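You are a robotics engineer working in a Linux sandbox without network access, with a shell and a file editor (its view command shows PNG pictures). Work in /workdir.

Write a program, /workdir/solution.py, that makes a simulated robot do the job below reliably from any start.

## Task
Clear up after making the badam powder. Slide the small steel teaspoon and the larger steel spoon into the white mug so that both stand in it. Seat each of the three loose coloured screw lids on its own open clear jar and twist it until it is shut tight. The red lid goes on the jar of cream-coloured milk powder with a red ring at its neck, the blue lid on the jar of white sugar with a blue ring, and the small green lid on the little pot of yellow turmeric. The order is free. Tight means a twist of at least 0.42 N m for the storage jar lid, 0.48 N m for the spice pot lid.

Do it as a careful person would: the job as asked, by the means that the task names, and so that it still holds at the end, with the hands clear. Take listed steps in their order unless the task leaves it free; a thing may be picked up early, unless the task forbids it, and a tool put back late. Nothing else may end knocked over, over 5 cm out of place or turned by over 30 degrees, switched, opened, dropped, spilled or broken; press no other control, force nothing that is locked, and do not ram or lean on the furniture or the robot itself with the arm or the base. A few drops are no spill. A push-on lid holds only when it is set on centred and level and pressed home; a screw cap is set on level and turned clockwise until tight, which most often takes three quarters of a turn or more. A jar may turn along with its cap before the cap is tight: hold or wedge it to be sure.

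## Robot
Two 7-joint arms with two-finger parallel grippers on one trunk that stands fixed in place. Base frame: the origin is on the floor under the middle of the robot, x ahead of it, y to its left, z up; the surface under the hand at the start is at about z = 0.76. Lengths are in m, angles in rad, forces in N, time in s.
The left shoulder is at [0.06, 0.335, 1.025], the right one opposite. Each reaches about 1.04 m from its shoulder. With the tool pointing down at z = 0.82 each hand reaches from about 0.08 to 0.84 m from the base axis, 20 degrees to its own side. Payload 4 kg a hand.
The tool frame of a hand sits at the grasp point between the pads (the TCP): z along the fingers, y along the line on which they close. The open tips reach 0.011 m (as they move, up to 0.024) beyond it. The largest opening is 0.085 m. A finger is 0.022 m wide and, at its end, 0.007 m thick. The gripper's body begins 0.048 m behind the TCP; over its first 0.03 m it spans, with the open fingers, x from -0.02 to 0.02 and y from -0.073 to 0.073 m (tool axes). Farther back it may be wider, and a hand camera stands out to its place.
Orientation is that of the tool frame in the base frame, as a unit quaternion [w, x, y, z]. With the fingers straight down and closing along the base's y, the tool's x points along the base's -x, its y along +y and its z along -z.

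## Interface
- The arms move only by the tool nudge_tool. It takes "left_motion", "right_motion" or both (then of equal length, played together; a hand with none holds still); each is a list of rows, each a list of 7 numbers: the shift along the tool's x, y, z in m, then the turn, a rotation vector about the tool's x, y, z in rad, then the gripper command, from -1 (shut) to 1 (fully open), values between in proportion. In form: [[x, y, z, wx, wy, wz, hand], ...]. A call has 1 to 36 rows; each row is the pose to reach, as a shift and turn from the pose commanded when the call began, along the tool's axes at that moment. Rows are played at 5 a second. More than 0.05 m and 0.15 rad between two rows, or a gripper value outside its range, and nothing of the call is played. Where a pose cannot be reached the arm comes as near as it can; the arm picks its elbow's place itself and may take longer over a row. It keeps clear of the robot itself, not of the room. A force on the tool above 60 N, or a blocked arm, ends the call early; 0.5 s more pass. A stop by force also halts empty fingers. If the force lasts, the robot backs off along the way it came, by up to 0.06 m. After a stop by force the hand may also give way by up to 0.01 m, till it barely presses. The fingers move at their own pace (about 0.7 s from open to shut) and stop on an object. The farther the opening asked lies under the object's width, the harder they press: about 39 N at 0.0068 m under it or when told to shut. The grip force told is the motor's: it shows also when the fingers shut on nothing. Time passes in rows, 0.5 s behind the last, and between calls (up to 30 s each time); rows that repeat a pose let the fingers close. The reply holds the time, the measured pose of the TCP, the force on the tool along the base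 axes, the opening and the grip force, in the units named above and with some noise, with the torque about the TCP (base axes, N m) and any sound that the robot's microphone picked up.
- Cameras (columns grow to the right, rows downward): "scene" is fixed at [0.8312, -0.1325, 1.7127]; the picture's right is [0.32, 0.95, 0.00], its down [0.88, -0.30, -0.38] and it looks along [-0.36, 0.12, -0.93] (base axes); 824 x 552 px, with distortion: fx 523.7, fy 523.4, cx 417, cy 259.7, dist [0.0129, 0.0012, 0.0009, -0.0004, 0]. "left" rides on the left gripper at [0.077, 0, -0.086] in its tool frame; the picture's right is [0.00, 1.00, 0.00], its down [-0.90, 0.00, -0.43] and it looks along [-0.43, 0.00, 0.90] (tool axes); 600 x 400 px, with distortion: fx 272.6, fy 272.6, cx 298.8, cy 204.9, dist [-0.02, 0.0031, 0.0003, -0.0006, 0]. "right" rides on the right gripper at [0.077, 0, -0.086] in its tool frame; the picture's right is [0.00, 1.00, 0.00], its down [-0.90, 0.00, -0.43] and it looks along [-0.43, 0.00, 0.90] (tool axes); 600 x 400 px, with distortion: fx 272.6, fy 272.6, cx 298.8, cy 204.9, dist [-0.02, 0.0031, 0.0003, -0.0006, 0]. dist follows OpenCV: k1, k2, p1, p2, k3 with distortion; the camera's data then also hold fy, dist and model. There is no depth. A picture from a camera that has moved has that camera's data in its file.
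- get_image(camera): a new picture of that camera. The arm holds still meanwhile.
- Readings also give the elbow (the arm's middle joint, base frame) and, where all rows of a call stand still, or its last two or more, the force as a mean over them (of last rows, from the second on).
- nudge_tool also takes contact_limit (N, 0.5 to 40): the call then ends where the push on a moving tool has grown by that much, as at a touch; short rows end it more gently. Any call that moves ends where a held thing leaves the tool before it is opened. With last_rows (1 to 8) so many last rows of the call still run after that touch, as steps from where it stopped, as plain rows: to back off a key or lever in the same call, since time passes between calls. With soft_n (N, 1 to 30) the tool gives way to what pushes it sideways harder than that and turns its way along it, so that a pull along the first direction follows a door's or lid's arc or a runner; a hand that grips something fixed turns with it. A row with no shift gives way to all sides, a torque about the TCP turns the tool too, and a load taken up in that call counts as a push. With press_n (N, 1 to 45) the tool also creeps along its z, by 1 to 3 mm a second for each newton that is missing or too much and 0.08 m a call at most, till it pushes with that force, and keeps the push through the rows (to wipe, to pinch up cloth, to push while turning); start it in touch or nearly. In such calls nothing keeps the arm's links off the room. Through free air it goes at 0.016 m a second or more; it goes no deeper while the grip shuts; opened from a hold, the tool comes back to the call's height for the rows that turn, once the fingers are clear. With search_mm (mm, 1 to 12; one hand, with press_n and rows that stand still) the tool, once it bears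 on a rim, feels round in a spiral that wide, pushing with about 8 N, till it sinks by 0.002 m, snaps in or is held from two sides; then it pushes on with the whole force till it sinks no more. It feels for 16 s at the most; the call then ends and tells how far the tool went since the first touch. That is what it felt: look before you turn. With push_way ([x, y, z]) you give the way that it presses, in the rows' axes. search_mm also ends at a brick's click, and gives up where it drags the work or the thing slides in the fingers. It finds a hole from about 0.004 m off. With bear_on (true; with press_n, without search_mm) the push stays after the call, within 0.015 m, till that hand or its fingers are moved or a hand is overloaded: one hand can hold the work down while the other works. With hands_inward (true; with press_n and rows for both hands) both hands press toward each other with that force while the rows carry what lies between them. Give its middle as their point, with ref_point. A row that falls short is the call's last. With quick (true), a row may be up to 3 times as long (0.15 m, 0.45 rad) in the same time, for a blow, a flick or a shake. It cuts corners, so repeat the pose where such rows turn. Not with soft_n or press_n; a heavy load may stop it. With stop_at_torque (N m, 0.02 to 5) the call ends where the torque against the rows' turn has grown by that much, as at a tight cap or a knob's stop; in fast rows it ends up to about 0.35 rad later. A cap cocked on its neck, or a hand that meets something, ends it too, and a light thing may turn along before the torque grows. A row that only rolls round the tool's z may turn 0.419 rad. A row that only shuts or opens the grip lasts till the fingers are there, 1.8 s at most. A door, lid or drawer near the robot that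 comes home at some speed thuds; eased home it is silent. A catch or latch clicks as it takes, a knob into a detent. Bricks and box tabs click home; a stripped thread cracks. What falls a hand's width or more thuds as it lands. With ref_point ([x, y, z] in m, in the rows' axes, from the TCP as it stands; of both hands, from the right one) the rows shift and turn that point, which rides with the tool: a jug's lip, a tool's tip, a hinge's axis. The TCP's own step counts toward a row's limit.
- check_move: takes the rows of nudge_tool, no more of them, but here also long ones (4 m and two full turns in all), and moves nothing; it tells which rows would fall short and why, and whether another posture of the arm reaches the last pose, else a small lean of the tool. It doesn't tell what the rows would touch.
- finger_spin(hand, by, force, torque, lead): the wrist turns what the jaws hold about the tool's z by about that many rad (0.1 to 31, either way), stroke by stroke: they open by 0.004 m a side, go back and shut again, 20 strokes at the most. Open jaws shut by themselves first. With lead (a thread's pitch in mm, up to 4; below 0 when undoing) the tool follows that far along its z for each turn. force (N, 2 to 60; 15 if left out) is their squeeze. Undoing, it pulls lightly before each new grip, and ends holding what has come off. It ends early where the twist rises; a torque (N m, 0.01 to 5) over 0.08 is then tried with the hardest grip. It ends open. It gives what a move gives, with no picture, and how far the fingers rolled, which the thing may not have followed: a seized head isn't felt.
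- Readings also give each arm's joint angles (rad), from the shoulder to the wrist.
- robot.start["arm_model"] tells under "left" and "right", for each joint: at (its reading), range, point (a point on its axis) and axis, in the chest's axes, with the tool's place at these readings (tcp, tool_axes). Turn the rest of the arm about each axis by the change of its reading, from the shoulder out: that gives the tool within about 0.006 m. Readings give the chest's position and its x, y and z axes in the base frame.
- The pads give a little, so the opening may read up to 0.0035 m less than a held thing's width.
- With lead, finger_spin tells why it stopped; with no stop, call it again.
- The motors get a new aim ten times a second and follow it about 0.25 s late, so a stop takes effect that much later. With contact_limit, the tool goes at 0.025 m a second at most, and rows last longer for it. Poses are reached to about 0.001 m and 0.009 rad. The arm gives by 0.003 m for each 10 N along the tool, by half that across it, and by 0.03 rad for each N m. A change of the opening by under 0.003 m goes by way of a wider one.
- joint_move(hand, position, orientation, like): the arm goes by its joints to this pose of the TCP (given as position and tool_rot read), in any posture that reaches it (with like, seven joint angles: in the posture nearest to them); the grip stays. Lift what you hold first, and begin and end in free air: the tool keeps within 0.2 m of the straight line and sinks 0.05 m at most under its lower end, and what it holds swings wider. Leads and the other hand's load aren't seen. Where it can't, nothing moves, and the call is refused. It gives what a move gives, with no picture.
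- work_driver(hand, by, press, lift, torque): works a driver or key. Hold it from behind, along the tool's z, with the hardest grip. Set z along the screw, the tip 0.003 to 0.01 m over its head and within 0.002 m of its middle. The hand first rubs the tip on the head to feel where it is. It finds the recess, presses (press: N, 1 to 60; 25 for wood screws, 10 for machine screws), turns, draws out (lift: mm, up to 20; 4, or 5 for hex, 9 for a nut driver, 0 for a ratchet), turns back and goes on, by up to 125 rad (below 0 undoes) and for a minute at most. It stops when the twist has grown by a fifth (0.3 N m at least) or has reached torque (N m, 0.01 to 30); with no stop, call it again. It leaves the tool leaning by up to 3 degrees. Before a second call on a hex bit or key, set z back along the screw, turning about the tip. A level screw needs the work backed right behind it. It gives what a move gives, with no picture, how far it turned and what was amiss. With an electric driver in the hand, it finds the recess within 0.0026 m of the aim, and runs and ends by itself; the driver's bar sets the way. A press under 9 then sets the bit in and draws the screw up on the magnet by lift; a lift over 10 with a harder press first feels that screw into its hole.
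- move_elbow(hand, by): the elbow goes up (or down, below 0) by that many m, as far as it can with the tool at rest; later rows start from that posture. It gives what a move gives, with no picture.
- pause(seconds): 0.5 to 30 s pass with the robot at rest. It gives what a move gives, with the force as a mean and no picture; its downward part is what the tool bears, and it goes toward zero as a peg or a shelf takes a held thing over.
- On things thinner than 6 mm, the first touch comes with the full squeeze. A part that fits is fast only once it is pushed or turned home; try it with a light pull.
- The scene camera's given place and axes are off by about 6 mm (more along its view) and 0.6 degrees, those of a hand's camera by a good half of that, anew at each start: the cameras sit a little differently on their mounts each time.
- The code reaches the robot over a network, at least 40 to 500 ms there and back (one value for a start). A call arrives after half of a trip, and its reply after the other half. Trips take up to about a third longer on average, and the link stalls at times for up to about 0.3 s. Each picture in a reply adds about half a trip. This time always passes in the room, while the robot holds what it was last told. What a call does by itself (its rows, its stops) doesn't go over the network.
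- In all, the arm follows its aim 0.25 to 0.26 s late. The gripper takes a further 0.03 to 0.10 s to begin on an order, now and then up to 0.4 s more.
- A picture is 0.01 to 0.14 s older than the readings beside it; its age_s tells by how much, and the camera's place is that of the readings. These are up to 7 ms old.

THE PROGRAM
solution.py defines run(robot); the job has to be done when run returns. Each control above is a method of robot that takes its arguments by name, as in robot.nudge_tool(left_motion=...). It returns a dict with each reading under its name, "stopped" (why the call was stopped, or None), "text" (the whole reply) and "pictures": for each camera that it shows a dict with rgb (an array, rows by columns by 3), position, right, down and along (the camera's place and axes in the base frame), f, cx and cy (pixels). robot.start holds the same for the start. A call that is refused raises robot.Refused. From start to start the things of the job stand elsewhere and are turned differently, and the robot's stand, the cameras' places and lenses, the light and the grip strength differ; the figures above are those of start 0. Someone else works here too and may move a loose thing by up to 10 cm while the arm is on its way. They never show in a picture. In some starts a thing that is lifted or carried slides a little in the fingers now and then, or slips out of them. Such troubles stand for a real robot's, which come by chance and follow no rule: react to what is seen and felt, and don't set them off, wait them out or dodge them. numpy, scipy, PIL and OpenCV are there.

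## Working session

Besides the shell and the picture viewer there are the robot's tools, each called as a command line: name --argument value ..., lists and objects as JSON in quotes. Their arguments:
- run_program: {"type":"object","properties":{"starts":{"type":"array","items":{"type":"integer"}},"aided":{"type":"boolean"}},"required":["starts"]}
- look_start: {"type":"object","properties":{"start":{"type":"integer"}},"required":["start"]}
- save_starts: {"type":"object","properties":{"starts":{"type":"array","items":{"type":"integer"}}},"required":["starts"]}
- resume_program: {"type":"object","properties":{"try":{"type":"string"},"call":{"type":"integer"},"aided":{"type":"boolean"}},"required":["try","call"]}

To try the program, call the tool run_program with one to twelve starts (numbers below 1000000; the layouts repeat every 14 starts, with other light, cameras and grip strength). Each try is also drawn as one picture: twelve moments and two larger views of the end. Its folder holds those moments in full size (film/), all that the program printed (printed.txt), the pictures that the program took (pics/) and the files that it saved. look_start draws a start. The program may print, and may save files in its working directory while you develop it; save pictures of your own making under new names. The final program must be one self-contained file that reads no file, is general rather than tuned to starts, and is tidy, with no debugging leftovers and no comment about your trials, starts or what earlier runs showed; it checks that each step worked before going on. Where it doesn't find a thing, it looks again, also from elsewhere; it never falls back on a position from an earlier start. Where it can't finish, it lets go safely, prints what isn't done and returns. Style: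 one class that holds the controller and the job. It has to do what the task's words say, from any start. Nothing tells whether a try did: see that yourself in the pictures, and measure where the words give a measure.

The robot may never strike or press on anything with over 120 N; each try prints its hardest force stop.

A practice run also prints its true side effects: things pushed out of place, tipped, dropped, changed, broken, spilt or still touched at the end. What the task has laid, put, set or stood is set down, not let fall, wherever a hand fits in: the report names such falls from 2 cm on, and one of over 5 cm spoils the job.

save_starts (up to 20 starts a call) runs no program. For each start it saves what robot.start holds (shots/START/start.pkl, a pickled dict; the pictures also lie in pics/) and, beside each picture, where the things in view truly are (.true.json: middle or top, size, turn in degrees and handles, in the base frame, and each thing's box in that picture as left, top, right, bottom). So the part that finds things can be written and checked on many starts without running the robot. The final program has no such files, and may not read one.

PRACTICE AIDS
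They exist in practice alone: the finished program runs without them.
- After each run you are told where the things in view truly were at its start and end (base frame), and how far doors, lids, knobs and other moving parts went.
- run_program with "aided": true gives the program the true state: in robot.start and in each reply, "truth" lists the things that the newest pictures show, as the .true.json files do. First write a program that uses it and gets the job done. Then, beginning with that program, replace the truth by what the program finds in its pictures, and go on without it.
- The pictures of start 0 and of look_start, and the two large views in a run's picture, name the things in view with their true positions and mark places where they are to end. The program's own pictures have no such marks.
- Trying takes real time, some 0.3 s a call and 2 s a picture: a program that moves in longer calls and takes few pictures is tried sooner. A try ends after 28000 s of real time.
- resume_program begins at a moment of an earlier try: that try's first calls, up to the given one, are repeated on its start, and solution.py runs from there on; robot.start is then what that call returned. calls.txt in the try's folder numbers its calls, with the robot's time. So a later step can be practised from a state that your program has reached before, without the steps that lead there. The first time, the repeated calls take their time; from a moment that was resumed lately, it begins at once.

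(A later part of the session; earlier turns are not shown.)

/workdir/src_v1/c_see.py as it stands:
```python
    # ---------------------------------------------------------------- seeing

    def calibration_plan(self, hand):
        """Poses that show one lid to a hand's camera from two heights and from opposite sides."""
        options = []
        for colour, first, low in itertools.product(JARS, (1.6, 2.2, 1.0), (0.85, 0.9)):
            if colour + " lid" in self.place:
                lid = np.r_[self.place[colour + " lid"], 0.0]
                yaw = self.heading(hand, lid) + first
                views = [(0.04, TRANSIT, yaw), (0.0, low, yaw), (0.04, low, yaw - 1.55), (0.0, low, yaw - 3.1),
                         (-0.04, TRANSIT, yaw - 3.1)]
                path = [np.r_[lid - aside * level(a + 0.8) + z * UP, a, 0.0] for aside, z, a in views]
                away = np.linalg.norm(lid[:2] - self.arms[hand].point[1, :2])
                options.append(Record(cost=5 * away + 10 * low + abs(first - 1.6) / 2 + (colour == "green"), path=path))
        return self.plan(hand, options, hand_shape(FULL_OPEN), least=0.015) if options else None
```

```bash
cd /workdir; for f in a_head a_vision b_motion c_see d_job; do diff src_bak5/$f.py src/$f.py; done | head -300
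```

```text
81a82,85
> def cheapest(plans):
>     return min(filter(None, plans), key=lambda plan: plan.cost, default=None)
> 
> 
17a18
>         self.homes = {}      # where each jar stood that has been set aside
176,177c176,177
<         plans = [plan for plan in (self.plan_turning_over(hand, name) for hand in OTHER) if plan]
<         if not plans:
---
>         plan = cheapest(self.plan_turning_over(hand, name) for hand in OTHER)
>         if not plan:
179d178
<         plan = min(plans, key=lambda plan: plan.cost)
312a312,321
>     def turn_stroke(self, colour, plan):
>         """Turn a lid through one stroke, wedging its jar anew on the way. Returns True where the lid binds."""
>         parts = int(np.ceil(plan.sweep)) if JARS[colour].wedged else 1
>         for _ in range(parts):
>             self.centre_jar(colour, plan)
>             arc = self.turning(colour, plan, np.arange(plan.sweep / parts, 0.01, -0.1)[::-1])
>             if self.move(plan.hand, *arc, stop_at_torque=0.17, **self.pressing(plan.hand, 5)):
>                 return True
>         return False
> 
316,319c325
<             self.centre_jar(colour, plan)
<             arc = self.turning(colour, plan, np.arange(0.1, plan.sweep + 0.01, 0.1))
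<             binds = self.move(plan.hand, *arc, stop_at_torque=0.17, **self.pressing(plan.hand, 5))
<             if binds and self.tighten_lid(colour, plan):
---
>             if self.turn_stroke(colour, plan) and self.tighten_lid(colour, plan):
374a381,409
>     def plan_shift(self, name, goal):
>         """How a hand takes a shut jar by its lid and brings it straight to a goal."""
>         colour = name.split()[0]
>         jar, seat = JARS[colour], self.seat_point(colour)
>         for pitch in (0.0, 0.2, 0.4):
>             on_tool, options = self.lid_on_tool(jar, pitch), []
>             for yaw in np.arange(-5, 6) * np.pi / 6:
>                 start, end = (pose_for(point, yaw, pitch, on_tool) for point in (seat, np.r_[goal, seat[2]]))
>                 options.append(Record(cost=0.2 * abs(yaw),
>                                       path=[at_height(start, TRANSIT), start, end, shifted(end, UP * 0.05)]))
>             body = [(*(on_tool - UP * depth @ attitude(0.0, pitch)), jar.radius) for depth in (0.03, jar.rim - 0.04)]
>             plan = cheapest(self.plan(hand, options, hand_shape(jar.opening, body), [name]) for hand in OTHER)
>             if plan:
>                 return plan
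>         return None
> 
>     def shift_jar(self, colour, goal):
>         """Move a shut jar, just clear of the table and without turning it."""
>         name = colour + " jar"
>         plan = self.reach_for(name, lambda name: self.plan_shift(name, goal), hover=0.045)
>         self.grip_lid(plan.hand, name, *plan.path[1][3:])
>         start = self.pose(plan.hand)
>         end = shifted(start, np.r_[goal - self.place[name], 0.0])
>         self.move(plan.hand, shifted(start, UP * 0.006), shifted(end, UP * 0.006), step=0.01, rest=2)
>         self.move(plan.hand, shifted(end, -UP * 0.002), contact_limit=6)
>         self.place[name] = goal
>         self.release(plan.hand)
>         self.move(plan.hand, shifted(end, UP * 0.04), step=0.015, rest=2)
> 
440,442c475,478
<             holds = [self.plan_pinch(hand, name, alongs, width, {lean, -lean}, askews) for hand in OTHER if alongs]
<             if any(holds):
<                 return min(filter(None, holds), key=lambda hold: hold.cost)
---
>             hold = alongs and cheapest(self.plan_pinch(hand, name, alongs, width, {lean, -lean}, askews)
>                                        for hand in OTHER)
>             if hold:
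>                 return hold
445,449c481,483
<     def take_spoon(self, name, make_plan):
<         """Feel the fingertips down onto the table on both sides of a spoon, ease them shut and lift it."""
<         hold = self.reach_for(name, make_plan, hover=0.11)
<         hand, grip = hold.hand, self.spoon_grip(name, hold)
<         self.tried.add((name, hold.along, abs(hold.lean)))
---
>     def straddle(self, name, hold, grip):
>         """Feel the fingertips down onto the table on both sides of a spoon, and ease them shut till they touch it."""
>         hand = hold.hand
458c492
<         for spare in (0.008, 0.003, -0.001, -0.005):
---
>         for spare in (0.008, 0.003, -0.001):
461c495,518
<         self.set_grip(hand, SHUT)
---
> 
>     def flatten(self, hold, grip):
>         """Press a straddled handle flat with the shut fingertips; pinched aslant, it would twist out of them."""
>         hand, above = hold.hand, shifted(grip, UP * 0.02)
>         self.set_grip(hand, hold.opening)
>         self.move(hand, above, step=0.01)
>         self.set_grip(hand, 0.002)
>         self.move(hand, shifted(grip, -UP * 0.004), contact_limit=3)
>         self.move(hand, shifted(self.pose(hand), UP * 0.004), step=0.002)
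>         self.move(hand, above, step=0.01)
> 
>     def take_spoon(self, name, make_plan):
>         """Pinch a spoon where it lies and lift it. Returns the hold."""
>         hold = self.reach_for(name, make_plan, hover=0.11)
>         hand, grip = hold.hand, self.spoon_grip(name, hold)
>         self.tried.add((name, hold.along, abs(hold.lean)))
>         self.straddle(name, hold, grip)
>         if not hold.lean and hold.width == SPOONS[name].handle:
>             grip[:2] = self.measured(hand)[0][:2]
>             self.flatten(hold, grip)
>             self.straddle(name, hold, grip)
>         for opening in (hold.width - 0.005, SHUT):
>             with suppress(RuntimeError):
>                 self.set_grip(hand, opening)
514a572,584
>     def make_room(self, name):
>         """Set the shut jar that is nearest to a hemmed-in spoon aside, to where its lid lay."""
>         jars = {colour: self.place[colour + " jar"] for colour in JARS if colour in self.done}
>         distances = {colour: np.linalg.norm(place - self.place[name][:2]) for colour, place in jars.items()
>                      if self.differ(place, self.bare[colour + " lid"])}
>         colour = min(distances, key=distances.get, default=None)
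>         if not colour or distances[colour] > 0.25:
>             self.unseen.add(name)
>             raise RuntimeError(f"no way was found to handle the {name}")
>         self.homes.setdefault(colour, jars[colour])
>         self.shift_jar(colour, self.bare[colour + " lid"])
>         self.let_go()
> 
528,529c598,599
<             self.move(hand, rim, floor, shifted(floor, -UP * 0.012), contact_limit=2)
<             if self.measured(hand)[0][2] < floor[2] + 0.025:
---
>             touched = self.move(hand, rim, floor, shifted(floor, -UP * 0.015), contact_limit=2)
>             if touched and self.measured(hand)[0][2] < floor[2] + 0.025:
531a602,603
>             if not touched:
>                 raise RuntimeError(f"the {name} is held too short to reach the mug's floor")
543a616,617
>             if not self.plan_any_hold(name):
>                 self.make_room(name)
565a640,643
>     def set_aside(self):
>         """The colours of the jars that have made room and are not yet back."""
>         return [colour for colour, home in self.homes.items() if self.differ(self.place[colour + " jar"], home)]
> 
573c651,656
<         (self.close_jar if job in JARS else self.stand_spoon)(job)
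---
>         if job in SPOONS:
>             self.stand_spoon(job)
>         elif job not in self.done:
>             self.close_jar(job)
>         else:
>             self.shift_jar(job, self.homes[job])
576c659
<         """Take the jobs in turn, with a fresh look before each and at the end."""
---
>         """Take the jobs in turn, with a fresh look before each and at the end; jars set aside go back last."""
582c665,666
<                 pending = [job for job in JOBS if job not in self.done and tries[job] < TRIES]
---
>                 pending = ([job for job in JOBS if job not in self.done and tries[job] < TRIES]
>                            or [colour for colour in self.set_aside() if tries[colour] < TRIES])
585c669
<                 job = min(pending, key=tries.get)
---
>                 job = min(pending, key=lambda job: tries[job] // 3)
593a678,679
>         for colour in self.set_aside():
>             print(f"Not done: the {colour} jar is not back in its place.")
```

```bash
cd /workdir; cat src/a_head.py src/b_motion.py
```

```text
"""Stand two spoons in a mug and screw three lids tight on their jars.

A tool pose is five numbers: x, y, z, yaw, pitch. The fingers always close
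along a level line. At pitch 0 they point down, with the camera on the side
that yaw names; a growing pitch swings them toward that side, camera on top.
"""
import itertools
from contextlib import suppress
from types import SimpleNamespace as Record

import cv2
import numpy as np
from scipy import ndimage
from scipy.optimize import least_squares
from scipy.spatial.distance import cdist
from scipy.spatial.transform import Rotation

TABLE = 0.76          # height of the table top
TRANSIT = 0.99        # lowest tool height for moves by the joints
CARRY = 0.163         # height of a carried lid's top above the table
FULL_OPEN = 0.085
SHUT = 0.0
GIVE = 0.0012         # how far two hands give, together, for each newton between them
UP = np.array([0.0, 0.0, 1.0])
AROUND = np.array([(np.cos(angle), np.sin(angle), 0.0) for angle in np.arange(120) * np.pi / 60])
OTHER = {"left": "right", "right": "left"}
CAMERAS = ("scene", "left", "right")

# Sizes of the things; heights are above the table.
LID_HEIGHT = 0.015
SEATED = 0.0068       # top of a lid above the rim, seated but not yet turned
TAKE_UPTURNED = -0.8  # pitch at which a lid that lies upside down is gripped; it is let go at its jar's tip_over
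STORAGE_JAR = Record(radius=0.045, rim=0.123, ring=0.107, ring_radius=0.039, lid_radius=0.0405,
                     opening=FULL_OPEN, tilt=0.22, hold_height=0.082, hold_pitch=1.47, hold_short=0.014,
                     wedged=True, tip_over=1.34, tight=0.42)
SPICE_POT = Record(radius=0.028, rim=0.088, ring=0.072, ring_radius=0.0238, lid_radius=0.025,
                   opening=0.068, tilt=0.3, hold_height=0.045, hold_pitch=1.42, hold_short=0.010,
                   wedged=False, tip_over=1.25, tight=0.48)
JARS = {"red": STORAGE_JAR, "blue": STORAGE_JAR, "green": SPICE_POT}
MUG = Record(radius=0.039, rim=0.095, floor=0.007, handle_reach=0.078, handle_top=0.088)
SPOONS = {"teaspoon": Record(length=0.14, width=0.029, handle=0.009, grips=(0.02, 0.016), side=-0.012),
          "spoon": Record(length=0.189, width=0.039, handle=0.0115, grips=(0.045, 0.035, 0.055), side=0.009)}
SPOON_OPENING = 0.032
JOBS = ("red", "blue", "teaspoon", "spoon", "green")
TRIES = 10            # for each job
WORKSPACE = Record(middle=np.array([0.68, 0.05]), reach=0.45)
NEARBY = 0.13         # how far round its last place a thing is looked for first
MOVED = 0.012         # a thing found this far from where it was planned for needs a new plan


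def wrap(angle):
    return (angle + np.pi) % (2 * np.pi) - np.pi


def level(yaw):
    """Level unit vector toward yaw."""
    return np.array([np.cos(yaw), np.sin(yaw), 0.0])


def attitude(yaw, pitch):
    """Tool axes as the columns of a matrix; takes arrays too."""
    cy, sy, cp, sp = np.cos(yaw), np.sin(yaw), np.cos(pitch), np.sin(pitch)
    x = np.stack([cy * cp, sy * cp, sp], -1)
    y = np.stack([sy, -cy, 0 * cy], -1)
    z = np.stack([cy * sp, sy * sp, -cp], -1)
    return np.stack([x, y, z], -1)


def pose_for(point, yaw, pitch, on_tool=(0.0, 0.0, 0.0)):
    """The pose that brings a point given in tool axes to a point in the room."""
    return np.r_[point - attitude(yaw, pitch) @ on_tool, yaw, pitch]


def shifted(pose, by):
    return pose + np.r_[by, 0.0, 0.0]


def at_height(pose, z):
    return shifted(pose, UP * (z - pose[2]))


def cheapest(plans):
    return min(filter(None, plans), key=lambda plan: plan.cost, default=None)


def fingertip(opening):
    """How far the fingertips reach beyond the tool's point at an opening."""
    return 0.024 - 0.013 * (opening / FULL_OPEN) ** 2.3


def pinch_pose(point, yaw, pitch, opening):
    """The pose with the lowest edge of the fingertips at the height of a point."""
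    return pose_for(point + UP * 0.011 * abs(np.sin(pitch)), yaw, pitch, (0, 0, fingertip(opening)))


def hand_shape(opening, load=()):
    """The hand and its load as balls in tool axes: x, y, z, radius, and 1 if it is meant to touch."""
    half, tip, shut = opening / 2, fingertip(opening), 1 - opening / FULL_OPEN
    joint = np.array([half + 0.026, tip - 0.051])
    knuckle = np.array([0.063 - 0.008 * shut ** 2, -0.087 + 0.024 * shut])
    finger = [(0.0075, half + 0.0035, tip - 0.0035, 0.0035, 1), (0.005, half + 0.008, tip - 0.028, 0.008, 1),
              (0.009, *joint, 0.009, 0), (0.008, *(joint + knuckle) / 2, 0.01, 0), (0.008, *knuckle, 0.011, 0)]
    fingers = [(x * a, y * b, *rest) for x, y, *rest in finger for a in (-1, 1) for b in (-1, 1)]
    body = [(0, 0, -0.088, 0.036), (0, 0, -0.12, 0.039), (0, 0, -0.155, 0.039), (0, 0, -0.19, 0.04),
            (0, 0, -0.23, 0.042), (0, 0, -0.27, 0.05), (0, 0, -0.31, 0.055)]
    plug = [(-0.04, y, z, 0.014) for y in (-0.006, 0.006) for z in (-0.096, -0.111)]
    camera = [(0.084, 0, -0.1, 0.021), (0.055, 0, -0.108, 0.02)]
    camera += [(0.062, y, -0.155, 0.024) for y in (-0.027, 0, 0.027)]
    return np.array(fingers + [(*ball, 0) for ball in body + plug + camera] + [(*ball, 1) for ball in load])


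class ClearUp:
    """The controller and the job. A step that fails raises RuntimeError."""

    def __init__(self, robot):
        self.robot = robot
        self.state = robot.start
        self.arms = {hand: self.read_arm(hand) for hand in OTHER}
        self.opening = dict.fromkeys(OTHER, FULL_OPEN)
        self.aim = {hand: self.measured(hand) for hand in OTHER}
        self.mount = {camera: np.zeros(6) for camera in CAMERAS}
        self.cast = {camera: colour_cast(robot.start["pictures"][camera]["rgb"]) for camera in CAMERAS}
        self.calibrated = {}  # the lid on which each hand's camera was calibrated
        self.place = {}      # x, y of each known thing, and for a spoon the yaw toward its bowl
        self.bare = {}       # where each lid was first seen: table that is known to be there
        self.unseen = set()  # things that were not found at their places
        self.empty = {name: [] for name in SPOONS}  # places at which a close look has found no spoon
        self.tried = set()   # the holds that have been tried on the spoons
        self.homes = {}      # where each jar stood that has been set aside
        self.load = {}       # what each hand carries, and where it came from
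        self.way_in = {}     # the poses by which a hand came to a jar's side
        self.capped = set()  # colours whose lid sits on its jar, tight or not
        self.done = set()

    # ------------------------------------------------------------ kinematics

    def read_arm(self, hand):
        model = self.robot.start["arm_model"][hand]
        chest = np.array(self.robot.start["chest position"])
        axis = np.array(model["axis"])
        axis /= np.linalg.norm(axis, axis=1, keepdims=True)
        limits = np.array(model["range"]) + [0.1, -0.1]
        limits[3, 0] = 0.3
        return Record(at=np.array(model["at"]), low=limits[:, 0], high=limits[:, 1], axis=axis,
                      cross=np.cross(np.eye(3), axis[:, None]), point=np.array(model["point"]) + chest,
                      tcp=np.array(model["tcp"]) + chest, axes=np.array(model["tool_axes"]).T)

    def chain(self, hand, q):
        """Tool position and axes, and each joint's point and axis, for arrays of joint angles."""
        arm = self.arms[hand]
        turn, shift = np.broadcast_to(np.eye(3), q.shape[:-1] + (3, 3)), 0.0
        points, spins = [], []
        for i, cross in enumerate(arm.cross):
            points.append(turn @ arm.point[i] + shift)
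            spins.append(turn @ arm.axis[i])
            angle = (q[..., i] - arm.at[i])[..., None, None]
            turn = turn @ (np.eye(3) + np.sin(angle) * cross + (1 - np.cos(angle)) * (cross @ cross))
            shift = points[-1] - turn @ arm.point[i]
        return turn @ arm.tcp + shift, turn @ arm.axes, np.stack(points, -2), np.stack(spins, -2)

    def solve(self, hand, q, poses, steps):
        """Least joint motion from each q to each pose, and whether it gets there."""
        arm = self.arms[hand]
        goal, low, high = attitude(poses[:, 3], poses[:, 4]), np.minimum(arm.low, q), np.maximum(arm.high, q)
        for _ in range(steps):
            tcp, axes, points, spins = self.chain(hand, q)
            error = np.c_[poses[:, :3] - tcp, 0.15 * np.cross(axes, goal, axis=1).sum(2)]
            reached = (np.linalg.norm(error, axis=1) < 5e-4) & ((axes * goal).sum((1, 2)) > 2)
            jacobian = np.concatenate([np.cross(spins, tcp[:, None] - points), 0.3 * spins], 2)
            for _ in range(2):
                square = jacobian.transpose(0, 2, 1) @ jacobian + 2e-5 * np.eye(6)
                change = (jacobian @ np.linalg.solve(square, error[..., None]))[..., 0]
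                jacobian[((q <= low) & (change < 0)) | ((q >= high) & (change > 0))] = 0
            change /= np.maximum(1, np.abs(change).max(1, keepdims=True) / 0.3)
            q = np.clip(q + change, low, high)
        return q, reached

    def heading(self, hand, point):
        """Direction from a hand's shoulder to a point."""
        away = np.asarray(point)[..., :2] - self.arms[hand].point[1, :2]
        return np.arctan2(away[..., 1], away[..., 0])

    def posture(self, hand, poses, swivel):
        """Joint angles for poses, with the elbow up and swung out by about swivel."""
        arm = self.arms[hand]
        sign = arm.axis[0, 2]
        heading = self.heading(hand, poses[:, :3] - 0.3 * attitude(poses[:, 3], poses[:, 4])[..., 2])
        roll = wrap(poses[:, 3] - heading)
        q = np.tile([0.0, 0.6, 0.0, 1.5, 0.0, 1.04, 0.0], (len(poses), 1))
        q[:, 0], q[:, 2] = sign * heading + 0.6 * swivel, -swivel
        q[:, 5] -= poses[:, 4] * np.cos(roll)
        q[:, 6] = sign * roll
        return self.solve(hand, np.clip(q, arm.low, arm.high), poses, 25)

    # -------------------------------------------------------------- planning

    def obstacles(self, touch=()):
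        """The known things as upright cylinders: x, y, radius, height, and 1 if they may be touched."""
        found = [(0.0, 0.0, 0.045, 1.0, 0)]  # the robot's own mast
        for name, place in self.place.items():
            colour, _, kind = name.rpartition(" ")
            if kind == "lid":
                parts = [(place, JARS[colour].lid_radius, LID_HEIGHT)]
            elif kind == "jar":
                parts = [(place, JARS[colour].radius, JARS[colour].rim + SEATED)]
            elif kind == "mug":
                parts = [(place, MUG.radius, MUG.rim)]
                found.append((*place, MUG.handle_reach, MUG.handle_top, 1))
                if "mug" not in touch:
                    parts += [(place, 0.4 * SPOONS[spoon].length, 0.92 * SPOONS[spoon].length)
                              for spoon in SPOONS if spoon in self.done]
            else:
                half = level(place[2])[:2] * (SPOONS[name].length / 2 - 0.01)
                parts = [(place[:2] + half * s, 0.018 if s > 0.5 else 0.009, 0.015) for s in np.linspace(-1, 1, 9)]
            found += [(*middle, radius, height, name in touch) for middle, radius, height in parts]
        return np.array(found)

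    def balls(self, hand, q, shape):
        """The balls that cover a hand and its arm at each row of q, as hand_shape lists them."""
        tcp, axes, points, _ = self.chain(hand, q)
        share = np.linspace(0, 1, 6)[:, None]
        links = [points[:, None, a] * (1 - share) + points[:, None, b] * share for a, b in ((1, 3), (3, 5))]
        on_hand = tcp[:, None] + shape[:, :3] @ axes.transpose(0, 2, 1)
        sizes = np.r_[shape[:, 3:], np.tile([0.056, 0], (12, 1))]
        return np.c_[np.concatenate([on_hand] + links, 1).reshape(-1, 3), np.tile(sizes, (len(q), 1))]

    def other_arm(self, hand):
        other = OTHER[hand]
        return self.balls(other, self.joints(other)[None], hand_shape(self.opening[other]))

    def clearance(self, hand, q, shape, things, other):
        """Least gap, over the rows of q, to the things and the other arm's balls; to the table only if it is tight."""
        balls = self.balls(hand, q, shape)
        radii, touches = balls[:, 3:4], balls[:, 4:]
        beside = cdist(balls[:, :2], things[:, :2]) - things[:, 2]
        above = balls[:, 2:3] - TABLE - things[:, 3]
        gap = np.where((beside > 0) & (above > 0), np.hypot(beside, above), np.maximum(beside, above))
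        table = (balls[:, 2:3] - radii - TABLE + touches).min()
        return min(table if table < 0.003 else 1.0, (gap - radii + touches * things[:, 4]).min(),
                   (cdist(balls[:, :3], other[:, :3]) - radii - other[:, 3]).min())

    def plan(self, hand, options, shape, touch=(), from_here=False, other=None, least=0.003):
        """The cheapest option whose path the arm can follow without touching anything, or None.

        An option has a cost and a path of poses. It comes back with the joint angles along it.
        """
        swivels = (0.0,) if from_here else (0.0, -0.5, 0.5)
        options = [Record(**vars(option), swivel=swivel, hand=hand) for option in options for swivel in swivels]
        paths = np.array([option.path for option in options])
        if from_here:
            q, able = np.tile(self.joints(hand), (len(paths), 1)), np.ones(len(paths), bool)
            here = np.tile(self.pose(hand, paths[0, 0, 3]), (len(paths), 1, 1))
            paths = np.concatenate([here, paths], 1)
        else:
            q, able = self.posture(hand, paths[:, 0], np.array([option.swivel for option in options]))
        track, marks = [q], [0]
        for start, end in zip(paths.transpose(1, 0, 2), paths.transpose(1, 0, 2)[1:]):
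            steps = int(np.ceil((np.abs(end - start) / [0.04, 0.04, 0.03, 0.3, 0.2]).max())) or 1
            for i in range(1, steps + 1):
                q = q.copy()
                if able.any():
                    q[able], able[able] = self.solve(hand, q[able], (start + (end - start) * i / steps)[able], 5)
                track.append(q)
            marks.append(len(track) - 1)
        track = np.stack(track, 1)
        things, other, best = self.obstacles(touch), self.other_arm(hand) if other is None else other, None
        for i in sorted(np.flatnonzero(able), key=lambda i: options[i].cost):
            option = options[i]
            if best and option.cost >= best.cost:
                break
            option.q, option.marks = track[i], marks
            option.gap = self.clearance(hand, track[i, int(from_here):], shape, things, other)
            room = np.minimum(track[i] - self.arms[hand].low, self.arms[hand].high - track[i]).min()
            option.cost += 120 * max(0.0, 0.018 - option.gap) + 3 * max(0.0, 0.25 - room) + 0.2 * abs(option.swivel)
            if option.gap >= least and (not best or option.cost < best.cost):
                best = option
        return best

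    # ---------------------------------------------------------------- moving

    def joints(self, hand):
        return np.array(self.state[hand + "_joint angles"])

    def measured(self, hand):
        w, x, y, z = self.state[hand + "_tool_rot"]
        return np.array(self.state[hand + "_position"]), Rotation.from_quat([x, y, z, w]).as_matrix()

    def pose(self, hand, near_yaw=0.0):
        """The pose that a hand is aimed at, with its yaw within half a turn of near_yaw."""
        position, axes = self.aim[hand]
        yaw = near_yaw + wrap(np.arctan2(axes[0, 1], -axes[1, 1]) - near_yaw)
        return np.r_[position, yaw, np.arctan2(axes[2, 0], -axes[2, 2])]

    def command(self, name, **arguments):
        try:
            self.state = getattr(self.robot, name)(**arguments)
        except self.robot.Refused as refusal:
            raise RuntimeError(f"{name} was refused: {refusal}") from None
        return self.state["stopped"]

    def move(self, hand, *path, step=0.04, turn=0.13, rest=0, **feel):
        """Go through poses in straight lines. Returns True if a stop asked for in feel ended it."""
        poses = [self.pose(hand, path[0][3])]
        for goal in path:
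            span = goal - poses[-1]
            count = int(np.ceil(max(np.linalg.norm(span[:3]) / step, np.linalg.norm(span[3:]) / turn))) or 1
            poses += [goal - span * (count - i) / count for i in range(1, count + 1)]
        poses = poses[1:] + [poses[-1]] * rest
        grip = 2 * self.opening[hand] / FULL_OPEN - 1
        for first in range(0, len(poses), 36):
            origin, axes = self.aim[hand]
            rows = []
            for pose in poses[first:first + 36]:
                self.aim[hand] = pose[:3], attitude(*pose[3:])
                turned = Rotation.from_matrix(axes.T @ self.aim[hand][1]).as_rotvec()
                rows.append(np.r_[(pose[:3] - origin) @ axes, turned, grip].tolist())
            try:
                stopped = self.command("nudge_tool", **{hand + "_motion": rows}, **feel)
            except RuntimeError:
                self.aim[hand] = origin, axes
                raise
            position, axes = self.measured(hand)
            astray = (np.linalg.norm(position - self.aim[hand][0]) > 0.025
                      or np.trace(axes.T @ self.aim[hand][1]) < 2.97)
            if stopped or astray or "press_n" in feel:
                self.aim[hand] = position, axes
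            if stopped and "asked" in stopped:
                return True
            if stopped or astray:
                raise RuntimeError(f"the {hand} hand stopped short: {stopped}")
        return False

    def settle(self, hand, pose):
        """Go to a pose in free air, and take out any offset that earlier touches have left."""
        for _ in range(3):
            self.move(hand, pose, step=0.025, rest=2)
            if np.linalg.norm(self.measured(hand)[0] - pose[:3]) < 0.0017:
                break
            self.aim[hand] = self.measured(hand)

    def set_grip(self, hand, opening):
        """Open or shut the fingers; returns the opening that they come to."""
        self.opening[hand] = opening
        self.move(hand, self.pose(hand))
        return self.state[hand + "_opening"]

    def free_routes(self, hand, goal, load):
        """The ways to a posture, straight or by a raised one, that keep well clear of everything."""
        start = self.joints(hand)
        shape, things, other = hand_shape(self.opening[hand], load), self.obstacles(), self.other_arm(hand)
        routes = [[goal]] + [[start + (goal - start) * share - np.eye(7)[1] * lift, goal]
                             for lift in (0.2, 0.45) for share in (0.5, 0.15, 0.85)]
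        gaps = [self.clearance(hand, np.concatenate([np.linspace(a, b, 16)[1:] for a, b in
                                                     zip([start] + route, route)]), shape, things, other)
                for route in routes]
        return [route for route, gap in zip(routes, gaps) if gap >= np.clip(max(gaps) - 0.003, 0.003, 0.03)]

    def swing(self, hand, q):
        """Go by the joints to a posture; False if the robot finds no way there."""
        position, axes = self.chain(hand, q)[:2]
        x, y, z, w = Rotation.from_matrix(axes).as_quat().tolist()
        try:
            stopped = self.command("joint_move", hand=hand, position=position.tolist(),
                                   orientation=[w, x, y, z], like=q.tolist())
        except RuntimeError:
            return False
        self.aim[hand] = self.measured(hand)
        if stopped:
            raise RuntimeError(f"the {hand} arm stopped on its way: {stopped}")
        return True

    def travel(self, hand, goal, load=()):
        """Go through free air to the posture goal, over whatever stands between."""
        for refused in range(7):
            if np.abs(goal - self.joints(hand)).max() < 0.05:
                return
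            routes = self.free_routes(hand, goal, load)
            if routes and all(self.swing(hand, q) for q in routes[refused % len(routes)]):
                return
        raise RuntimeError(f"there is no free way for the {hand} arm")

    def withdraw(self, hand, touch=()):
        """Bring a hand up to the transit height, by the way it came or else backing out along its fingers."""
        here, way = self.pose(hand), self.way_in.pop(hand, None)
        if here[2] > TRANSIT - 0.01:
            return
        if way:
            depth = np.linalg.norm((here - way[-1])[:3])
            self.move(hand, *[pose for pose in way[-2::-1] if np.linalg.norm((pose - way[-1])[:3]) > depth], way[0],
                      step=0.025)
            return
        inward = -level(self.heading(hand, here))
        options = []
        for back, pull, steepen in itertools.product((0.04, 0.025, 0.06, 0), (0, 0.04, 0.08, 0.14), (0, 0.3, 0.6)):
            out = shifted(here, -back * attitude(*here[3:])[:, 2])
            top = at_height(shifted(out, pull * inward), max(TRANSIT, out[2]))
            top[4] -= steepen * np.clip(here[4], -1, 1)
            half = (out + top) / 2
            half[4] = (out[4] + 2 * top[4]) / 3
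            options.append(Record(cost=10 * abs(back - 0.04) + 4 * pull + steepen / 2, path=[out, half, top]))
        way = self.plan(hand, options, hand_shape(self.opening[hand]), touch, from_here=True, least=-1) or options[0]
        self.move(hand, way.path[0], step=0.02)
        self.move(hand, *way.path[1:])

    def park_posture(self, hand):
        """Beside the robot, out of the other arm's way and of the scene camera's view."""
        shoulder = self.arms[hand].point[1]
        pose = np.array([[shoulder[0] + 0.25, shoulder[1] * 1.35, 1.06, 0.0, 0.25]])
        return self.posture(hand, pose, np.zeros(1))[0][0]

    def park(self, hand):
        self.withdraw(hand)
        self.travel(hand, self.park_posture(hand))
```

```bash
cd /workdir; cat src/a_vision.py src/c_see.py
```

```text
def project(view, points):
    """Column and row at which a view shows points; far outside the picture for those behind it."""
    x, y, z = np.moveaxis((points - view.position) @ view.axes, -1, 0)
    x, y = np.clip([x, y] / np.maximum(z, 1e-6), -2, 2)
    k1, k2, p1, p2, k3 = view.dist
    r2 = x * x + y * y
    stretch = 1 + r2 * (k1 + r2 * (k2 + r2 * k3))
    return (view.f * (x * stretch + 2 * p1 * x * y + p2 * (r2 + 2 * x * x)) + view.cx,
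            view.fy * (y * stretch + 2 * p2 * x * y + p1 * (r2 + 2 * y * y)) + view.cy)


def colours_at(view, points):
    """Colours that a view shows at a grid of points; NaN outside the picture."""
    columns, rows = np.float32(project(view, points))
    return cv2.remap(view.rgb, columns, rows, cv2.INTER_LINEAR, borderValue=(np.nan,) * 3)


def remounted(view, error):
    """The view of a camera that sits shifted and turned by error, six numbers in its own axes."""
    return Record(**{**vars(view), "position": view.position + view.axes @ error[:3],
                     "axes": view.axes @ Rotation.from_rotvec(error[3:]).as_matrix()})


def colour_cast(rgb):
    """The colour, of mean 1, in which a picture shows its whitest things."""
    pixels = np.float32(rgb[rgb.max(2) < 250]) + 1
    whitest = pixels[pixels.min(1) >= np.percentile(pixels.min(1), 97)]
    return np.median(whitest / whitest.mean(1, keepdims=True), 0)


def tint(rgb, colour):
    """How strongly pixels show a colour, whatever white glare lies on them."""
    r, g, b = np.moveaxis(rgb, -1, 0)
    if colour == "red":
        return r - g - 0.7 * np.abs(g - b)
    if colour == "blue":
        return b - r + 0.3 * (g - r)
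    if colour == "green":
        return 2 * g - r - b - np.abs(r - b) / 2
    return np.minimum(np.minimum(r, g), b)


def flatten(view, middle, height, reach, cell):
    """A map of the plane at a height round a point, rows along x, and the place of its first cell."""
    steps = np.arange(-reach, reach + cell / 2, cell)
    grid = np.stack(np.meshgrid(middle[0] + steps, middle[1] + steps, [TABLE + height], indexing="ij"), -1)[:, :, 0]
    return colours_at(view, grid), grid[0, 0, :2]


def slid(image, by):
    """An image with each cell taken from a fraction of cells farther on."""
    return cv2.warpAffine(image, np.float32([[1, 0, -by[1]], [0, 1, -by[0]]]), image.shape[1::-1],
                          borderValue=(np.nan,) * 3)


def pile(maps, offsets):
    """Mean of maps, each taken from a whole number of cells farther on."""
    total = np.zeros_like(maps[0])
    rows, columns = total.shape
    for image, (i, j) in zip(maps, np.rint(offsets).astype(int)):
        total[max(0, -i):rows - max(0, i), max(0, -j):columns - max(0, j)] += \
            image[max(0, i):rows + min(0, i), max(0, j):columns + min(0, j)]
    return total / len(maps)


def peak(score, origin, cell):
    """The highest score in a map and its place."""
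    index = np.unravel_index(np.argmax(score), score.shape)
    return score[index], origin + cell * np.array(index)


def match_circle(view, circle, middle, reach):
    """Scores from 0 to 1 and places of the best matches for a coloured disc or ring within reach of a point."""
    cell, gap = 0.002, 2.2
    rgb, origin = flatten(view, middle, circle.height, reach + circle.radius + 0.008, cell)
    strength = ndimage.gaussian_filter(tint(rgb, circle.colour), 0.6)
    normals = AROUND[::3, :2]
    answers = []
    for normal in normals:
        inside, outside = slid(strength, -gap * normal), slid(strength, gap * normal)
        if circle.kind == "disc":
            answer = np.minimum(inside - outside, inside - 10) / 40
        elif circle.kind == "ring":
            answer = np.minimum(strength - np.maximum(inside, outside), strength + 3) / 16
        else:
            answer = np.minimum(strength - (inside + outside) / 2, 2 * (strength - inside) + 4) / 14
        answers.append(np.nan_to_num(np.clip(answer, -0.3, 1)))
    score = pile(answers, normals * circle.radius / cell)
    tops = np.argwhere(score == ndimage.maximum_filter(score, 25))
    return sorted(((score[i, j], origin + cell * np.array([i, j])) for i, j in tops), key=lambda top: -top[0])[:8]


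def spoon_pattern(length):
    """For a spoon's handle and for its bowl, which lies toward x: the outline as points with outward
    directions, the points where steel glints, and the points just outside where the table is calm."""
    sides = np.array([(x, side * (0.0225 - 0.016 * x), side * np.pi / 2)
                      for x in np.linspace(-0.47, 0.16, 12) for side in (-1, 1)])
    bowl = np.array([(0.345 + 0.158 * np.cos(a), 0.104 * np.sin(a), np.arctan2(0.158 * np.sin(a), 0.104 * np.cos(a)))
                     for a in np.linspace(-2.75, 2.75, 20)])
    sides, bowl = sides * [length, length, 1], bowl * [length, length, 1]
    end = np.array([(-0.485, 0.0), (-0.46, 0.0)]) * length
    beyond = np.array([(-length / 2 - gap, 0.0) for gap in (0.008, 0.014, 0.02)])
    hollow = np.array([(0.28, 0.0), (0.35, 0.0), (0.43, 0.0)]) * length
    around = bowl[::2, :2] + 0.008 * np.c_[np.cos(bowl[::2, 2]), np.sin(bowl[::2, 2])]
    return (sides, end, beyond), (bowl, hollow, around)


def match_spoon(view, length, middle, reach, cell, yaws, taken=()):
    """Score, and x, y and yaw, of the best match for a spoon within reach of a point but off the places taken."""
    rgb, origin = flatten(view, middle, 0.055 * length, reach + 0.5 * length + 0.025, cell)
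    rgb = ndimage.gaussian_filter(rgb, (0.6, 0.6, 0))
    warmth = ndimage.gaussian_filter((rgb[..., 0] - rgb[..., 1]) / (rgb[..., 0] + rgb[..., 1] + 30), 0.001 / cell)
    down, across = np.gradient(np.log(rgb.sum(2) + 90), cell)
    steep, facing = np.hypot(down, across), np.arctan2(across, down)
    busy = ndimage.gaussian_filter(steep, 0.0015 / cell)
    busy = np.nan_to_num(np.float32(busy / (busy + 25)), nan=0.5)
    answers = []
    for angle in np.arange(24) * np.pi / 12:
        step = level(angle)[:2] * 0.002 / cell
        edge = steep / (steep + 20) * (np.cos(facing - angle) ** 6 - 0.3)
        steel = np.clip((slid(warmth, step) - slid(warmth, -step)) / 0.05, -1, 1)
        answers.append(np.nan_to_num(np.float32(edge + 0.1 * steel)))
    places = origin + cell * np.moveaxis(np.indices(busy.shape), 0, -1)
    free = np.abs(places - middle[:2]).max(2) <= reach
    for place in taken:
        free &= np.linalg.norm(places - place[:2], axis=2) > 0.04
    best = (0.0, None)
    for yaw in yaws:
        turn = np.array([level(yaw)[:2], level(yaw + np.pi / 2)[:2]]) / cell
        product = free
        for outline, glints, calm in spoon_pattern(length):
            edges = [answers[i] for i in np.rint((outline[:, 2] + yaw) * 12 / np.pi).astype(int) % 24]
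            product = product * np.maximum(0, pile(edges, outline[:, :2] @ turn)
                                           + 0.3 * pile([busy] * len(glints), glints @ turn)
                                           - 0.4 * pile([busy] * len(calm), calm @ turn))
        score, place = peak(np.sqrt(product), origin, cell)
        if score >= best[0]:
            best = score, np.r_[place, wrap(yaw)]
    return best


def trace(view, circle, span, middle, axes, radius):
    """Find a circle's outline within span of where it is expected, round middle in the x-y plane of axes.

    Returns rows of a ray in the camera's axes and how far below the circle that bit of outline lies:
    a lid is outlined by its top edge where its wall faces away, and elsewhere by its bottom edge.
    """
    outward = AROUND @ axes.T
    drop = LID_HEIGHT * (outward @ (view.position - middle) > radius) * (circle.kind == "disc")
    feet = middle + radius * outward - drop[:, None] * axes[:, 2]
    pixel = np.linalg.norm(middle - view.position) / view.f
    steps = np.arange(-span - 3 * pixel, span + 3 * pixel, pixel / 4)
    rgb = colours_at(view, feet[:, None] + steps[:, None] * outward[:, None])
    strength = tint(rgb, circle.colour)
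    if circle.kind == "disc":
        falls = [np.maximum(0, -ndimage.gaussian_filter1d(np.maximum(profile, 0), 3, order=1))
                 for profile in (strength, 300 * strength / (rgb.sum(2) + 40))]
        answer = 4 * np.sqrt(falls[0] * falls[1])
    else:
        width = 0.0012 / pixel * 4 + 2
        answer = -width ** 2 * ndimage.gaussian_filter1d(strength, width, order=2, truncate=3)
    answer = np.nan_to_num(answer)
    best = answer.argmax(1)
    weight = np.maximum(0, answer - 0.6 * answer.max(1, keepdims=True))
    weight *= np.abs(np.arange(len(steps)) - best[:, None]) < 9
    found = weight @ steps / (weight.sum(1) + 1e-9) - 0.4 * pixel * (circle.kind == "disc")
    clear = (answer.max(1) > 3) & (np.abs(found) < span) & ~np.isnan(strength).any(1)
    return np.c_[(feet + found[:, None] * outward - view.position) @ view.axes, drop][clear]


def misfit(view, outline, middle, axes, radius):
    """How far each traced ray passes outside a circle round middle in the x-y plane of axes."""
    eye, rays = (view.position - middle) @ axes, outline[:, :3] @ view.axes.T @ axes
    hits = eye[:2] - rays[:, :2] * ((eye[2] + outline[:, 3]) / rays[:, 2])[:, None]
    return np.linalg.norm(hits, axis=1) - radius


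def best_fit(errors, start):
    """Parameters that make errors, given in metres, small; wild ones count for little."""
    for scale in (0.0015, 0.0004):
        start = least_squares(errors, start, loss="cauchy", f_scale=scale, x_scale=0.001).x
    return start


def fit_circle(view, circle, shape_of, start, spans):
    """Fit the parameters from which shape_of gives a circle's middle, axes and radius to its outline in a view.

    Returns them with the share of the whole outline that agrees.
    """
    for span in spans:
        outline = trace(view, circle, span, *shape_of(start))
        if len(outline) < 20:
            return start, 0.0
        start = best_fit(lambda guess: misfit(view, outline, *shape_of(guess)), start)
    tolerance = 1.5 * np.linalg.norm(shape_of(start)[0] - view.position) / view.f
    return start, np.sum(np.abs(misfit(view, outline, *shape_of(start))) < tolerance) / len(AROUND)


def lying(circle):
    """The shape_of for a level circle at its usual height, with x, y and the radius as the parameters."""
    return lambda guess: (np.r_[guess[:2], TABLE + circle.height], np.eye(3), guess[2])


def mouth(view, place):
    """Colours on the mug's rim, in the first row, and on rings within it, as shares of the rim's usual colour."""
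    radii = (MUG.radius - 0.001) * np.linspace(1, 0.2, 17)
    colours = colours_at(view, np.r_[place, TABLE + MUG.rim] + radii[:, None, None] * AROUND)
    return colours / (np.nanmedian(colours[0], 0) + 1)


def white_and_hollow(colours):
    """Whether a mouth has an evenly bright rim round a shade of the same hue, unlike a steel bowl or a filled jar."""
    dull, bright = np.nanpercentile(colours[0].min(1), (30, 80))
    shade, hue = colours[3:].mean(2), np.ptp(colours[3:], axis=2)
    return dull > 0.83 * bright and np.nanmedian(shade) < 0.82 and np.nanmedian(hue / (shade + 0.02)) < 0.085


def fit_mount(views, circle, places):
    """A camera's mounting error from views of one lid found at places; also the lid's place and the misfit."""
    fit = np.r_[np.zeros(6), np.mean(places, 0), circle.radius]
    for span in (0.005, 0.002):
        outlines = [trace(remounted(view, fit[:6]), circle, span, *lying(circle)(np.r_[place, fit[8]]))
                    for view, place in zip(views, places)]

        def errors(guess):
            seen = [misfit(remounted(view, guess[:6]), outline, *lying(circle)(guess[6:]))
                    for view, outline in zip(views, outlines)]
            return np.concatenate(seen + [0.06 * guess[:3], 0.04 * guess[3:6]])

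        fit = best_fit(errors, fit)
        places = [fit[6:8]] * len(views)
    return fit[:6], fit[6:8], np.percentile(np.abs(errors(fit)), 80)


def fit_offset(view, seen, true):
    """The least mounting error that explains why a view shows the true points at the seen ones."""
    def errors(guess):
        pixels = np.subtract(project(remounted(view, guess), true), project(view, seen))
        return np.r_[pixels.ravel(), 60 * guess[:3], 40 * guess[3:]]

    return least_squares(errors, np.zeros(6), x_scale=0.001).x
    # ---------------------------------------------------------------- seeing

    def look(self, camera):
        picture = self.robot.get_image(camera=camera)["pictures"][camera]
        view = Record(rgb=np.float32(picture["rgb"] / self.cast[camera]), position=np.array(picture["position"]),
                      axes=np.array([picture[axis] for axis in ("right", "down", "along")]).T,
                      f=picture["f"], fy=picture.get("fy", picture["f"]), cx=picture["cx"], cy=picture["cy"],
                      dist=picture.get("dist", np.zeros(5)))
        return remounted(view, self.mount[camera])

    def circle(self, name):
        """The circle by which a round thing is known: a lid's top, an open jar's ring, the mug's rim."""
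        if name == "mug":
            return Record(kind="rim", colour="white", radius=MUG.radius - 0.001, height=MUG.rim)
        colour, part = name.split()
        jar = JARS[colour]
        if part == "ring" or (part == "jar" and colour not in self.capped):
            return Record(kind="ring", colour=colour, radius=jar.ring_radius, height=jar.ring)
        return Record(kind="disc", colour=colour, radius=jar.lid_radius,
                      height=LID_HEIGHT if part == "lid" else jar.rim + 0.005)

    def spot_spoon(self, view, name, middle, reach, least):
        """Where a view shows a spoon lying, or None. What may be the other spoon is passed over.

        If middle has a yaw, it is where the spoon is known to lie, and just there a faint match will do.
        """
        length, rival = SPOONS[name].length, next(other for other in SPOONS if other != name)
        fine, faint = np.linspace(-0.1, 0.1, 13), None
        taken = [self.place[rival]] if rival in self.place and rival not in self.unseen else []
        if len(middle) == 3:
            score, place = match_spoon(view, length, middle, 0.008, 0.001, middle[2] + fine)
            if score > 0.27:
                faint, least = place, max(least, score + 0.06)
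        else:
            taken += self.empty[name]
        for _ in range(2):
            score, place = match_spoon(view, length, middle, reach, 0.002, np.arange(120) * np.pi / 60, taken)
            if score < least:
                break
            near = place[2] + fine
            if rival in self.done or match_spoon(view, SPOONS[rival].length, place, 0.035, 0.002, near)[0] < score:
                return match_spoon(view, length, place, 0.005, 0.001, near)[1]
            taken.append(place)
        return faint

    def spot(self, view, name, middle, reach, whole=False):
        """Where a view shows a thing within reach of a point, or None; with whole, it must be all in sight."""
        if name in SPOONS:
            return self.spot_spoon(view, name, middle, reach, 0.4 if whole else 0.38)
        circle = self.circle(name)
        for score, place in match_circle(view, circle, middle, reach):
            if score < (0.3 if circle.kind == "ring" else 0.45) + 0.15 * whole:
                break
            fit, share = fit_circle(view, circle, lying(circle), np.r_[place, circle.radius], (0.004, 0.002))
            expected = not whole and not self.differ(fit[:2], middle)
            if share > 0.4 and abs(fit[2] / circle.radius - 1) < 0.12:
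                if name != "mug" or expected or white_and_hollow(mouth(view, fit[:2])):
                    return fit[:2]
        return None

    def find(self, hand, name):
        """Measure a thing's place with a hand's camera, if need be from a little higher."""
        place, here = self.spot(self.look(hand), name, self.place[name], NEARBY), self.pose(hand)
        if place is None:
            self.move(hand, shifted(here, UP * 0.04), step=0.02, rest=3)
            place = self.spot(self.look(hand), name, self.place[name], NEARBY)
            self.move(hand, here, step=0.02)
        if place is None:
            self.unseen.add(name)
            self.empty.get(name, []).append(self.place[name])
            raise RuntimeError(f"the {name} is not to be seen where it was")
        self.unseen.discard(name)
        self.place[name] = place

    def mug_mouth(self):
        """Where the scene camera shows the mug and how bright each bit of its mouth, or None."""
        view = self.look("scene")
        place = self.spot(view, "mug", self.place["mug"], NEARBY, whole=True)
        return None if place is None else Record(place=place, shade=mouth(view, place).mean(2))

    def upside_down(self, hand, name):
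        """Whether a hand's camera shows a lid as a bright rim round a shaded hollow."""
        circle = self.circle(name)
        radii = circle.radius - np.array([0.0008, 0.0016, 0.0024, 0.0055, 0.007])
        points = np.r_[self.place[name], TABLE + circle.height] + radii[:, None, None] * AROUND
        bright = colours_at(self.look(hand), points).max(2)
        return np.nanmedian(bright[:3].max(0) / (bright[3:].mean(0) + 1)) > 1.2

    def find_held_lid(self, hand, colour, pitch):
        """The middle of a held lid's top in tool axes, and the tool's pitch that holds the lid level."""
        position, axes = self.measured(hand)
        circle = self.circle(colour + " lid")

        def shape_of(guess):
            return position + axes @ guess[:3], axes @ attitude(0.0, guess[3]).T, circle.radius

        fit, share = fit_circle(self.look(hand), circle, shape_of,
                                np.r_[self.lid_on_tool(JARS[colour], pitch), pitch], (0.014, 0.006, 0.002))
        if share < 0.6 or abs(fit[3] - pitch) > 0.3:
            raise RuntimeError(f"the {colour} lid does not lie well in the fingers")
        return fit[:3], fit[3]

    def things(self):
        """The names of the things that should be standing or lying on the table."""
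        return ([colour + " jar" for colour in JARS] + [colour + " lid" for colour in JARS if colour not in self.capped]
                + ["mug"] + [name for name in SPOONS if name not in self.done])

    def missing(self):
        return [name for name in self.things() if name not in self.place or name in self.unseen]

    def take_in(self, view, names, middle, reach):
        """Bring the places of things up to date from one view; small differences leave finer measurements alone."""
        for name in names:
            place = None if name in self.missing() else self.spot(view, name, self.place[name], NEARBY, whole=True)
            if place is None:
                place = self.spot(view, name, middle, reach, whole=True)
            if place is not None:
                self.unseen.discard(name)
                if name.endswith("lid"):
                    self.bare.setdefault(name, place)
                if name not in self.place or self.differ(place, self.place[name]):
                    self.place[name] = place

    @staticmethod
    def differ(place, other):
        change = place - other
        return np.linalg.norm(change[:2]) > MOVED or np.any(np.abs(wrap(change[2:])) > 0.15)

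    def review(self, view):
        """Check in a view which jars bear their lids, and that no spoon lies beside the mug."""
        for colour in JARS:
            jar = self.place.get(colour + " jar")
            if jar is None:
                continue
            if self.spot(view, colour + " ring", jar, 0.03, whole=True) is not None:
                self.capped.discard(colour)
                self.done.discard(colour)
            elif self.spot(view, colour + " top", jar, 0.03, whole=True) is not None:
                self.capped.add(colour)
                self.place.pop(colour + " lid", None)
        for name in self.done & set(SPOONS):
            if self.spot(view, name, self.place["mug"], 0.2, whole=True) is not None:
                self.done.remove(name)

    def survey(self):
        """With the arms parked, find all things: in the scene picture, and what that misses from the hands."""
        view = self.look("scene")
        self.review(view)
        self.take_in(view, self.things(), WORKSPACE.middle, WORKSPACE.reach)
        for hand in OTHER:
            side = np.sign(self.arms[hand].point[1, 1])
            for ahead, aside in ((0.45, 0.1), (0.45, 0.32), (0.72, 0.32), (0.72, 0.1)):
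                pose = np.array([ahead, side * aside, TRANSIT + 0.07, 0.0, 0.45])
                q, able = self.posture(hand, pose[None], np.zeros(1))
                if self.missing() and able[0]:
                    self.travel(hand, q[0])
                    self.take_in(self.look(hand), self.missing(), pose[:2] + [0.06, 0.0], 0.25)
            self.park(hand)

    def calibration_plan(self, hand):
        """Poses that show one lid to a hand's camera from two heights and from opposite sides."""
        options = []
        for colour, first, low in itertools.product(JARS, (1.6, 2.2, 1.0), (0.85, 0.9)):
            if colour + " lid" in self.place:
                lid = np.r_[self.place[colour + " lid"], 0.0]
                yaw = self.heading(hand, lid) + first
                views = [(0.04, TRANSIT, yaw), (0.0, low, yaw), (0.04, low, yaw - 1.55), (0.0, low, yaw - 3.1),
                         (-0.04, TRANSIT, yaw - 3.1)]
                path = [np.r_[lid - aside * level(a + 0.8) + z * UP, a, 0.0] for aside, z, a in views]
                away = np.linalg.norm(lid[:2] - self.arms[hand].point[1, :2])
                cost = 5 * away + 10 * low + abs(first - 1.6) / 2 + (colour == "green")
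                options.append(Record(cost=cost, path=path, name=colour + " lid"))
        return self.plan(hand, options, hand_shape(FULL_OPEN), least=0.015) if options else None

    def calibrate_hand(self, hand):
        """Learn how a hand's camera really sits."""
        plan = self.calibration_plan(hand)
        if not plan:
            raise RuntimeError(f"there is no lid to show to the {hand} camera")
        self.mount[hand] = np.zeros(6)
        self.travel(hand, plan.q[0])
        views, places = [], []
        for pose in plan.path:
            self.move(hand, pose, rest=4)
            views.append(self.look(hand))
            places.append(self.spot(views[-1], plan.name, self.place[plan.name], NEARBY))
        self.park(hand)
        if any(place is None for place in places) or np.ptp(places, axis=0).max() > 0.025:
            raise RuntimeError(f"the {plan.name} did not keep still for the {hand} camera")
        mount, place, spread = fit_mount(views, self.circle(plan.name), places)
        if spread > 0.0012:
            raise RuntimeError(f"the pictures of the {hand} camera do not agree")
        self.mount[hand], self.place[plan.name] = mount, place
        self.calibrated[hand] = plan.name

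    def calibrate(self):
        """Calibrate the hands' cameras, then the scene camera by the lids that they have measured."""
        for hand in OTHER:
            if hand not in self.calibrated:
                self.calibrate_hand(hand)
        names = set(self.calibrated.values()) & set(self.place)
        self.mount["scene"] = np.zeros(6)
        view = self.look("scene")
        pairs = [(self.spot(view, name, self.place[name], 0.04), self.place[name]) for name in names]
        points = [[np.r_[place, TABLE + LID_HEIGHT] for place in pair] for pair in pairs if pair[0] is not None]
        if points:
            self.mount["scene"] = fit_offset(view, *np.swapaxes(points, 0, 1))
            view = remounted(view, self.mount["scene"])
            for name in set(self.place) - names:
                place = self.spot(view, name, self.place[name], 0.04)
                self.place[name] = self.place[name] if place is None else place
```

```bash
cd /workdir; cp -r src src_flat; sed -n '/def take_spoon/,/def lift_spoon/p' src_bak5/d_job.py; cat dev/build.sh; cat dev/ed.py; cat dev/summ.py
```

```text
    def take_spoon(self, name, make_plan):
        """Feel the fingertips down onto the table on both sides of a spoon, ease them shut and lift it."""
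        hold = self.reach_for(name, make_plan, hover=0.11)
        hand, grip = hold.hand, self.spoon_grip(name, hold)
        self.tried.add((name, hold.along, abs(hold.lean)))
        self.set_grip(hand, hold.opening)
        self.settle(hand, shifted(grip, UP * 0.02))
        self.move(hand, shifted(grip, -UP * 0.008), contact_limit=2)
        if self.measured(hand)[0][2] > grip[2] + 0.003:
            raise RuntimeError(f"the fingers did not get down beside the {name}")
        growth = (fingertip(hold.width) - fingertip(hold.opening)) * np.cos(hold.lean)
        if growth > 0.002:
            self.move(hand, shifted(self.pose(hand), UP * (growth - 0.001)))
        for spare in (0.008, 0.003, -0.001, -0.005):
            with suppress(RuntimeError):  # a first light touch may be reported as a lost hold
                self.set_grip(hand, hold.width + spare)
        self.set_grip(hand, SHUT)
        self.load[hand] = Record(home=at_height(grip, hold.path[0][2]), posture=None, thinnest=0.0015,
                                 balls=self.spoon_on_tool(name, hold), origin=self.place.pop(name))
        self.lift_spoon(hand, name)
        return hold

    def lift_spoon(self, hand, name):
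#!/bin/bash
cd /workdir; cat src/a_head.py src/a_vision.py <(printf "\n\n") src/b_motion.py src/c_see.py src/d_job.py "$@" > solution.py; python3 -m py_compile solution.py && echo built $(wc -l < solution.py)
def sub(f, a, b):
    f = '/workdir/src/' + f; s = open(f).read(); assert s.count(a) == 1, (f, a, s.count(a)); open(f, 'w').write(s.replace(a, b))
def swap(f, start, end, new):
    f = '/workdir/src/' + f; s = open(f).read(); a = s.index(start); b = s.index(end, a) if end else len(s)
    open(f, 'w').write(s[:a] + new + s[b:])
import sys, re, glob, pickle, numpy as np
for d in sorted(glob.glob(f'/workdir/runs/{sys.argv[1]}_start*'), key=lambda s: int(s.split('start')[-1])):
    L = open(d + '/dbg.txt').read().split('\n')
    print('=====', d.split('/')[-1], L[-2])
    cur = None; tq = []; yaw = {}
    for l in L:
        if l.startswith('=== jar'): cur = l.split()[-1]; tq = []; yaw = {}
        elif l.startswith('=== spoon'): cur = None
        if cur and l.startswith('['):
            m = re.search(r'T=\[[^,]*, [^,]*, ([^\]]*)\]', l)
            if m and 'oF' in l and 'press' not in l: tq.append(float(m.group(1)))
            for k in ('lid', 'jar'):
                m = re.search(cur + ' ' + k + r' \[([^\]]*)\] y([-\d.]+) t([-\d.]+)', l)
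                if m: yaw[k] = (float(m.group(2)), m.group(1), m.group(3)); yaw.setdefault(k + '0', float(m.group(2)))
        if l.startswith('=== DONE') and cur:
            s = f'  {cur:6} maxT {sorted(tq)[-3:]}'
            if 'lid' in yaw and 'jar' in yaw: s += f" rel {(yaw['lid'][0]-yaw['jar'][0])%360:.0f} jarturn {(yaw['jar'][0]-yaw['jar0']+180)%360-180:.0f} lid [{yaw['lid'][1]}] t{yaw['lid'][2]}"
            print(s); cur = None
        if l.startswith(('PRINT', 'REFUSED')) or 'STOP' in l or 'thud' in l or 'crack' in l:
            print('   ', re.sub(r'F=.*?o=', 'o=', l)[:260])
```

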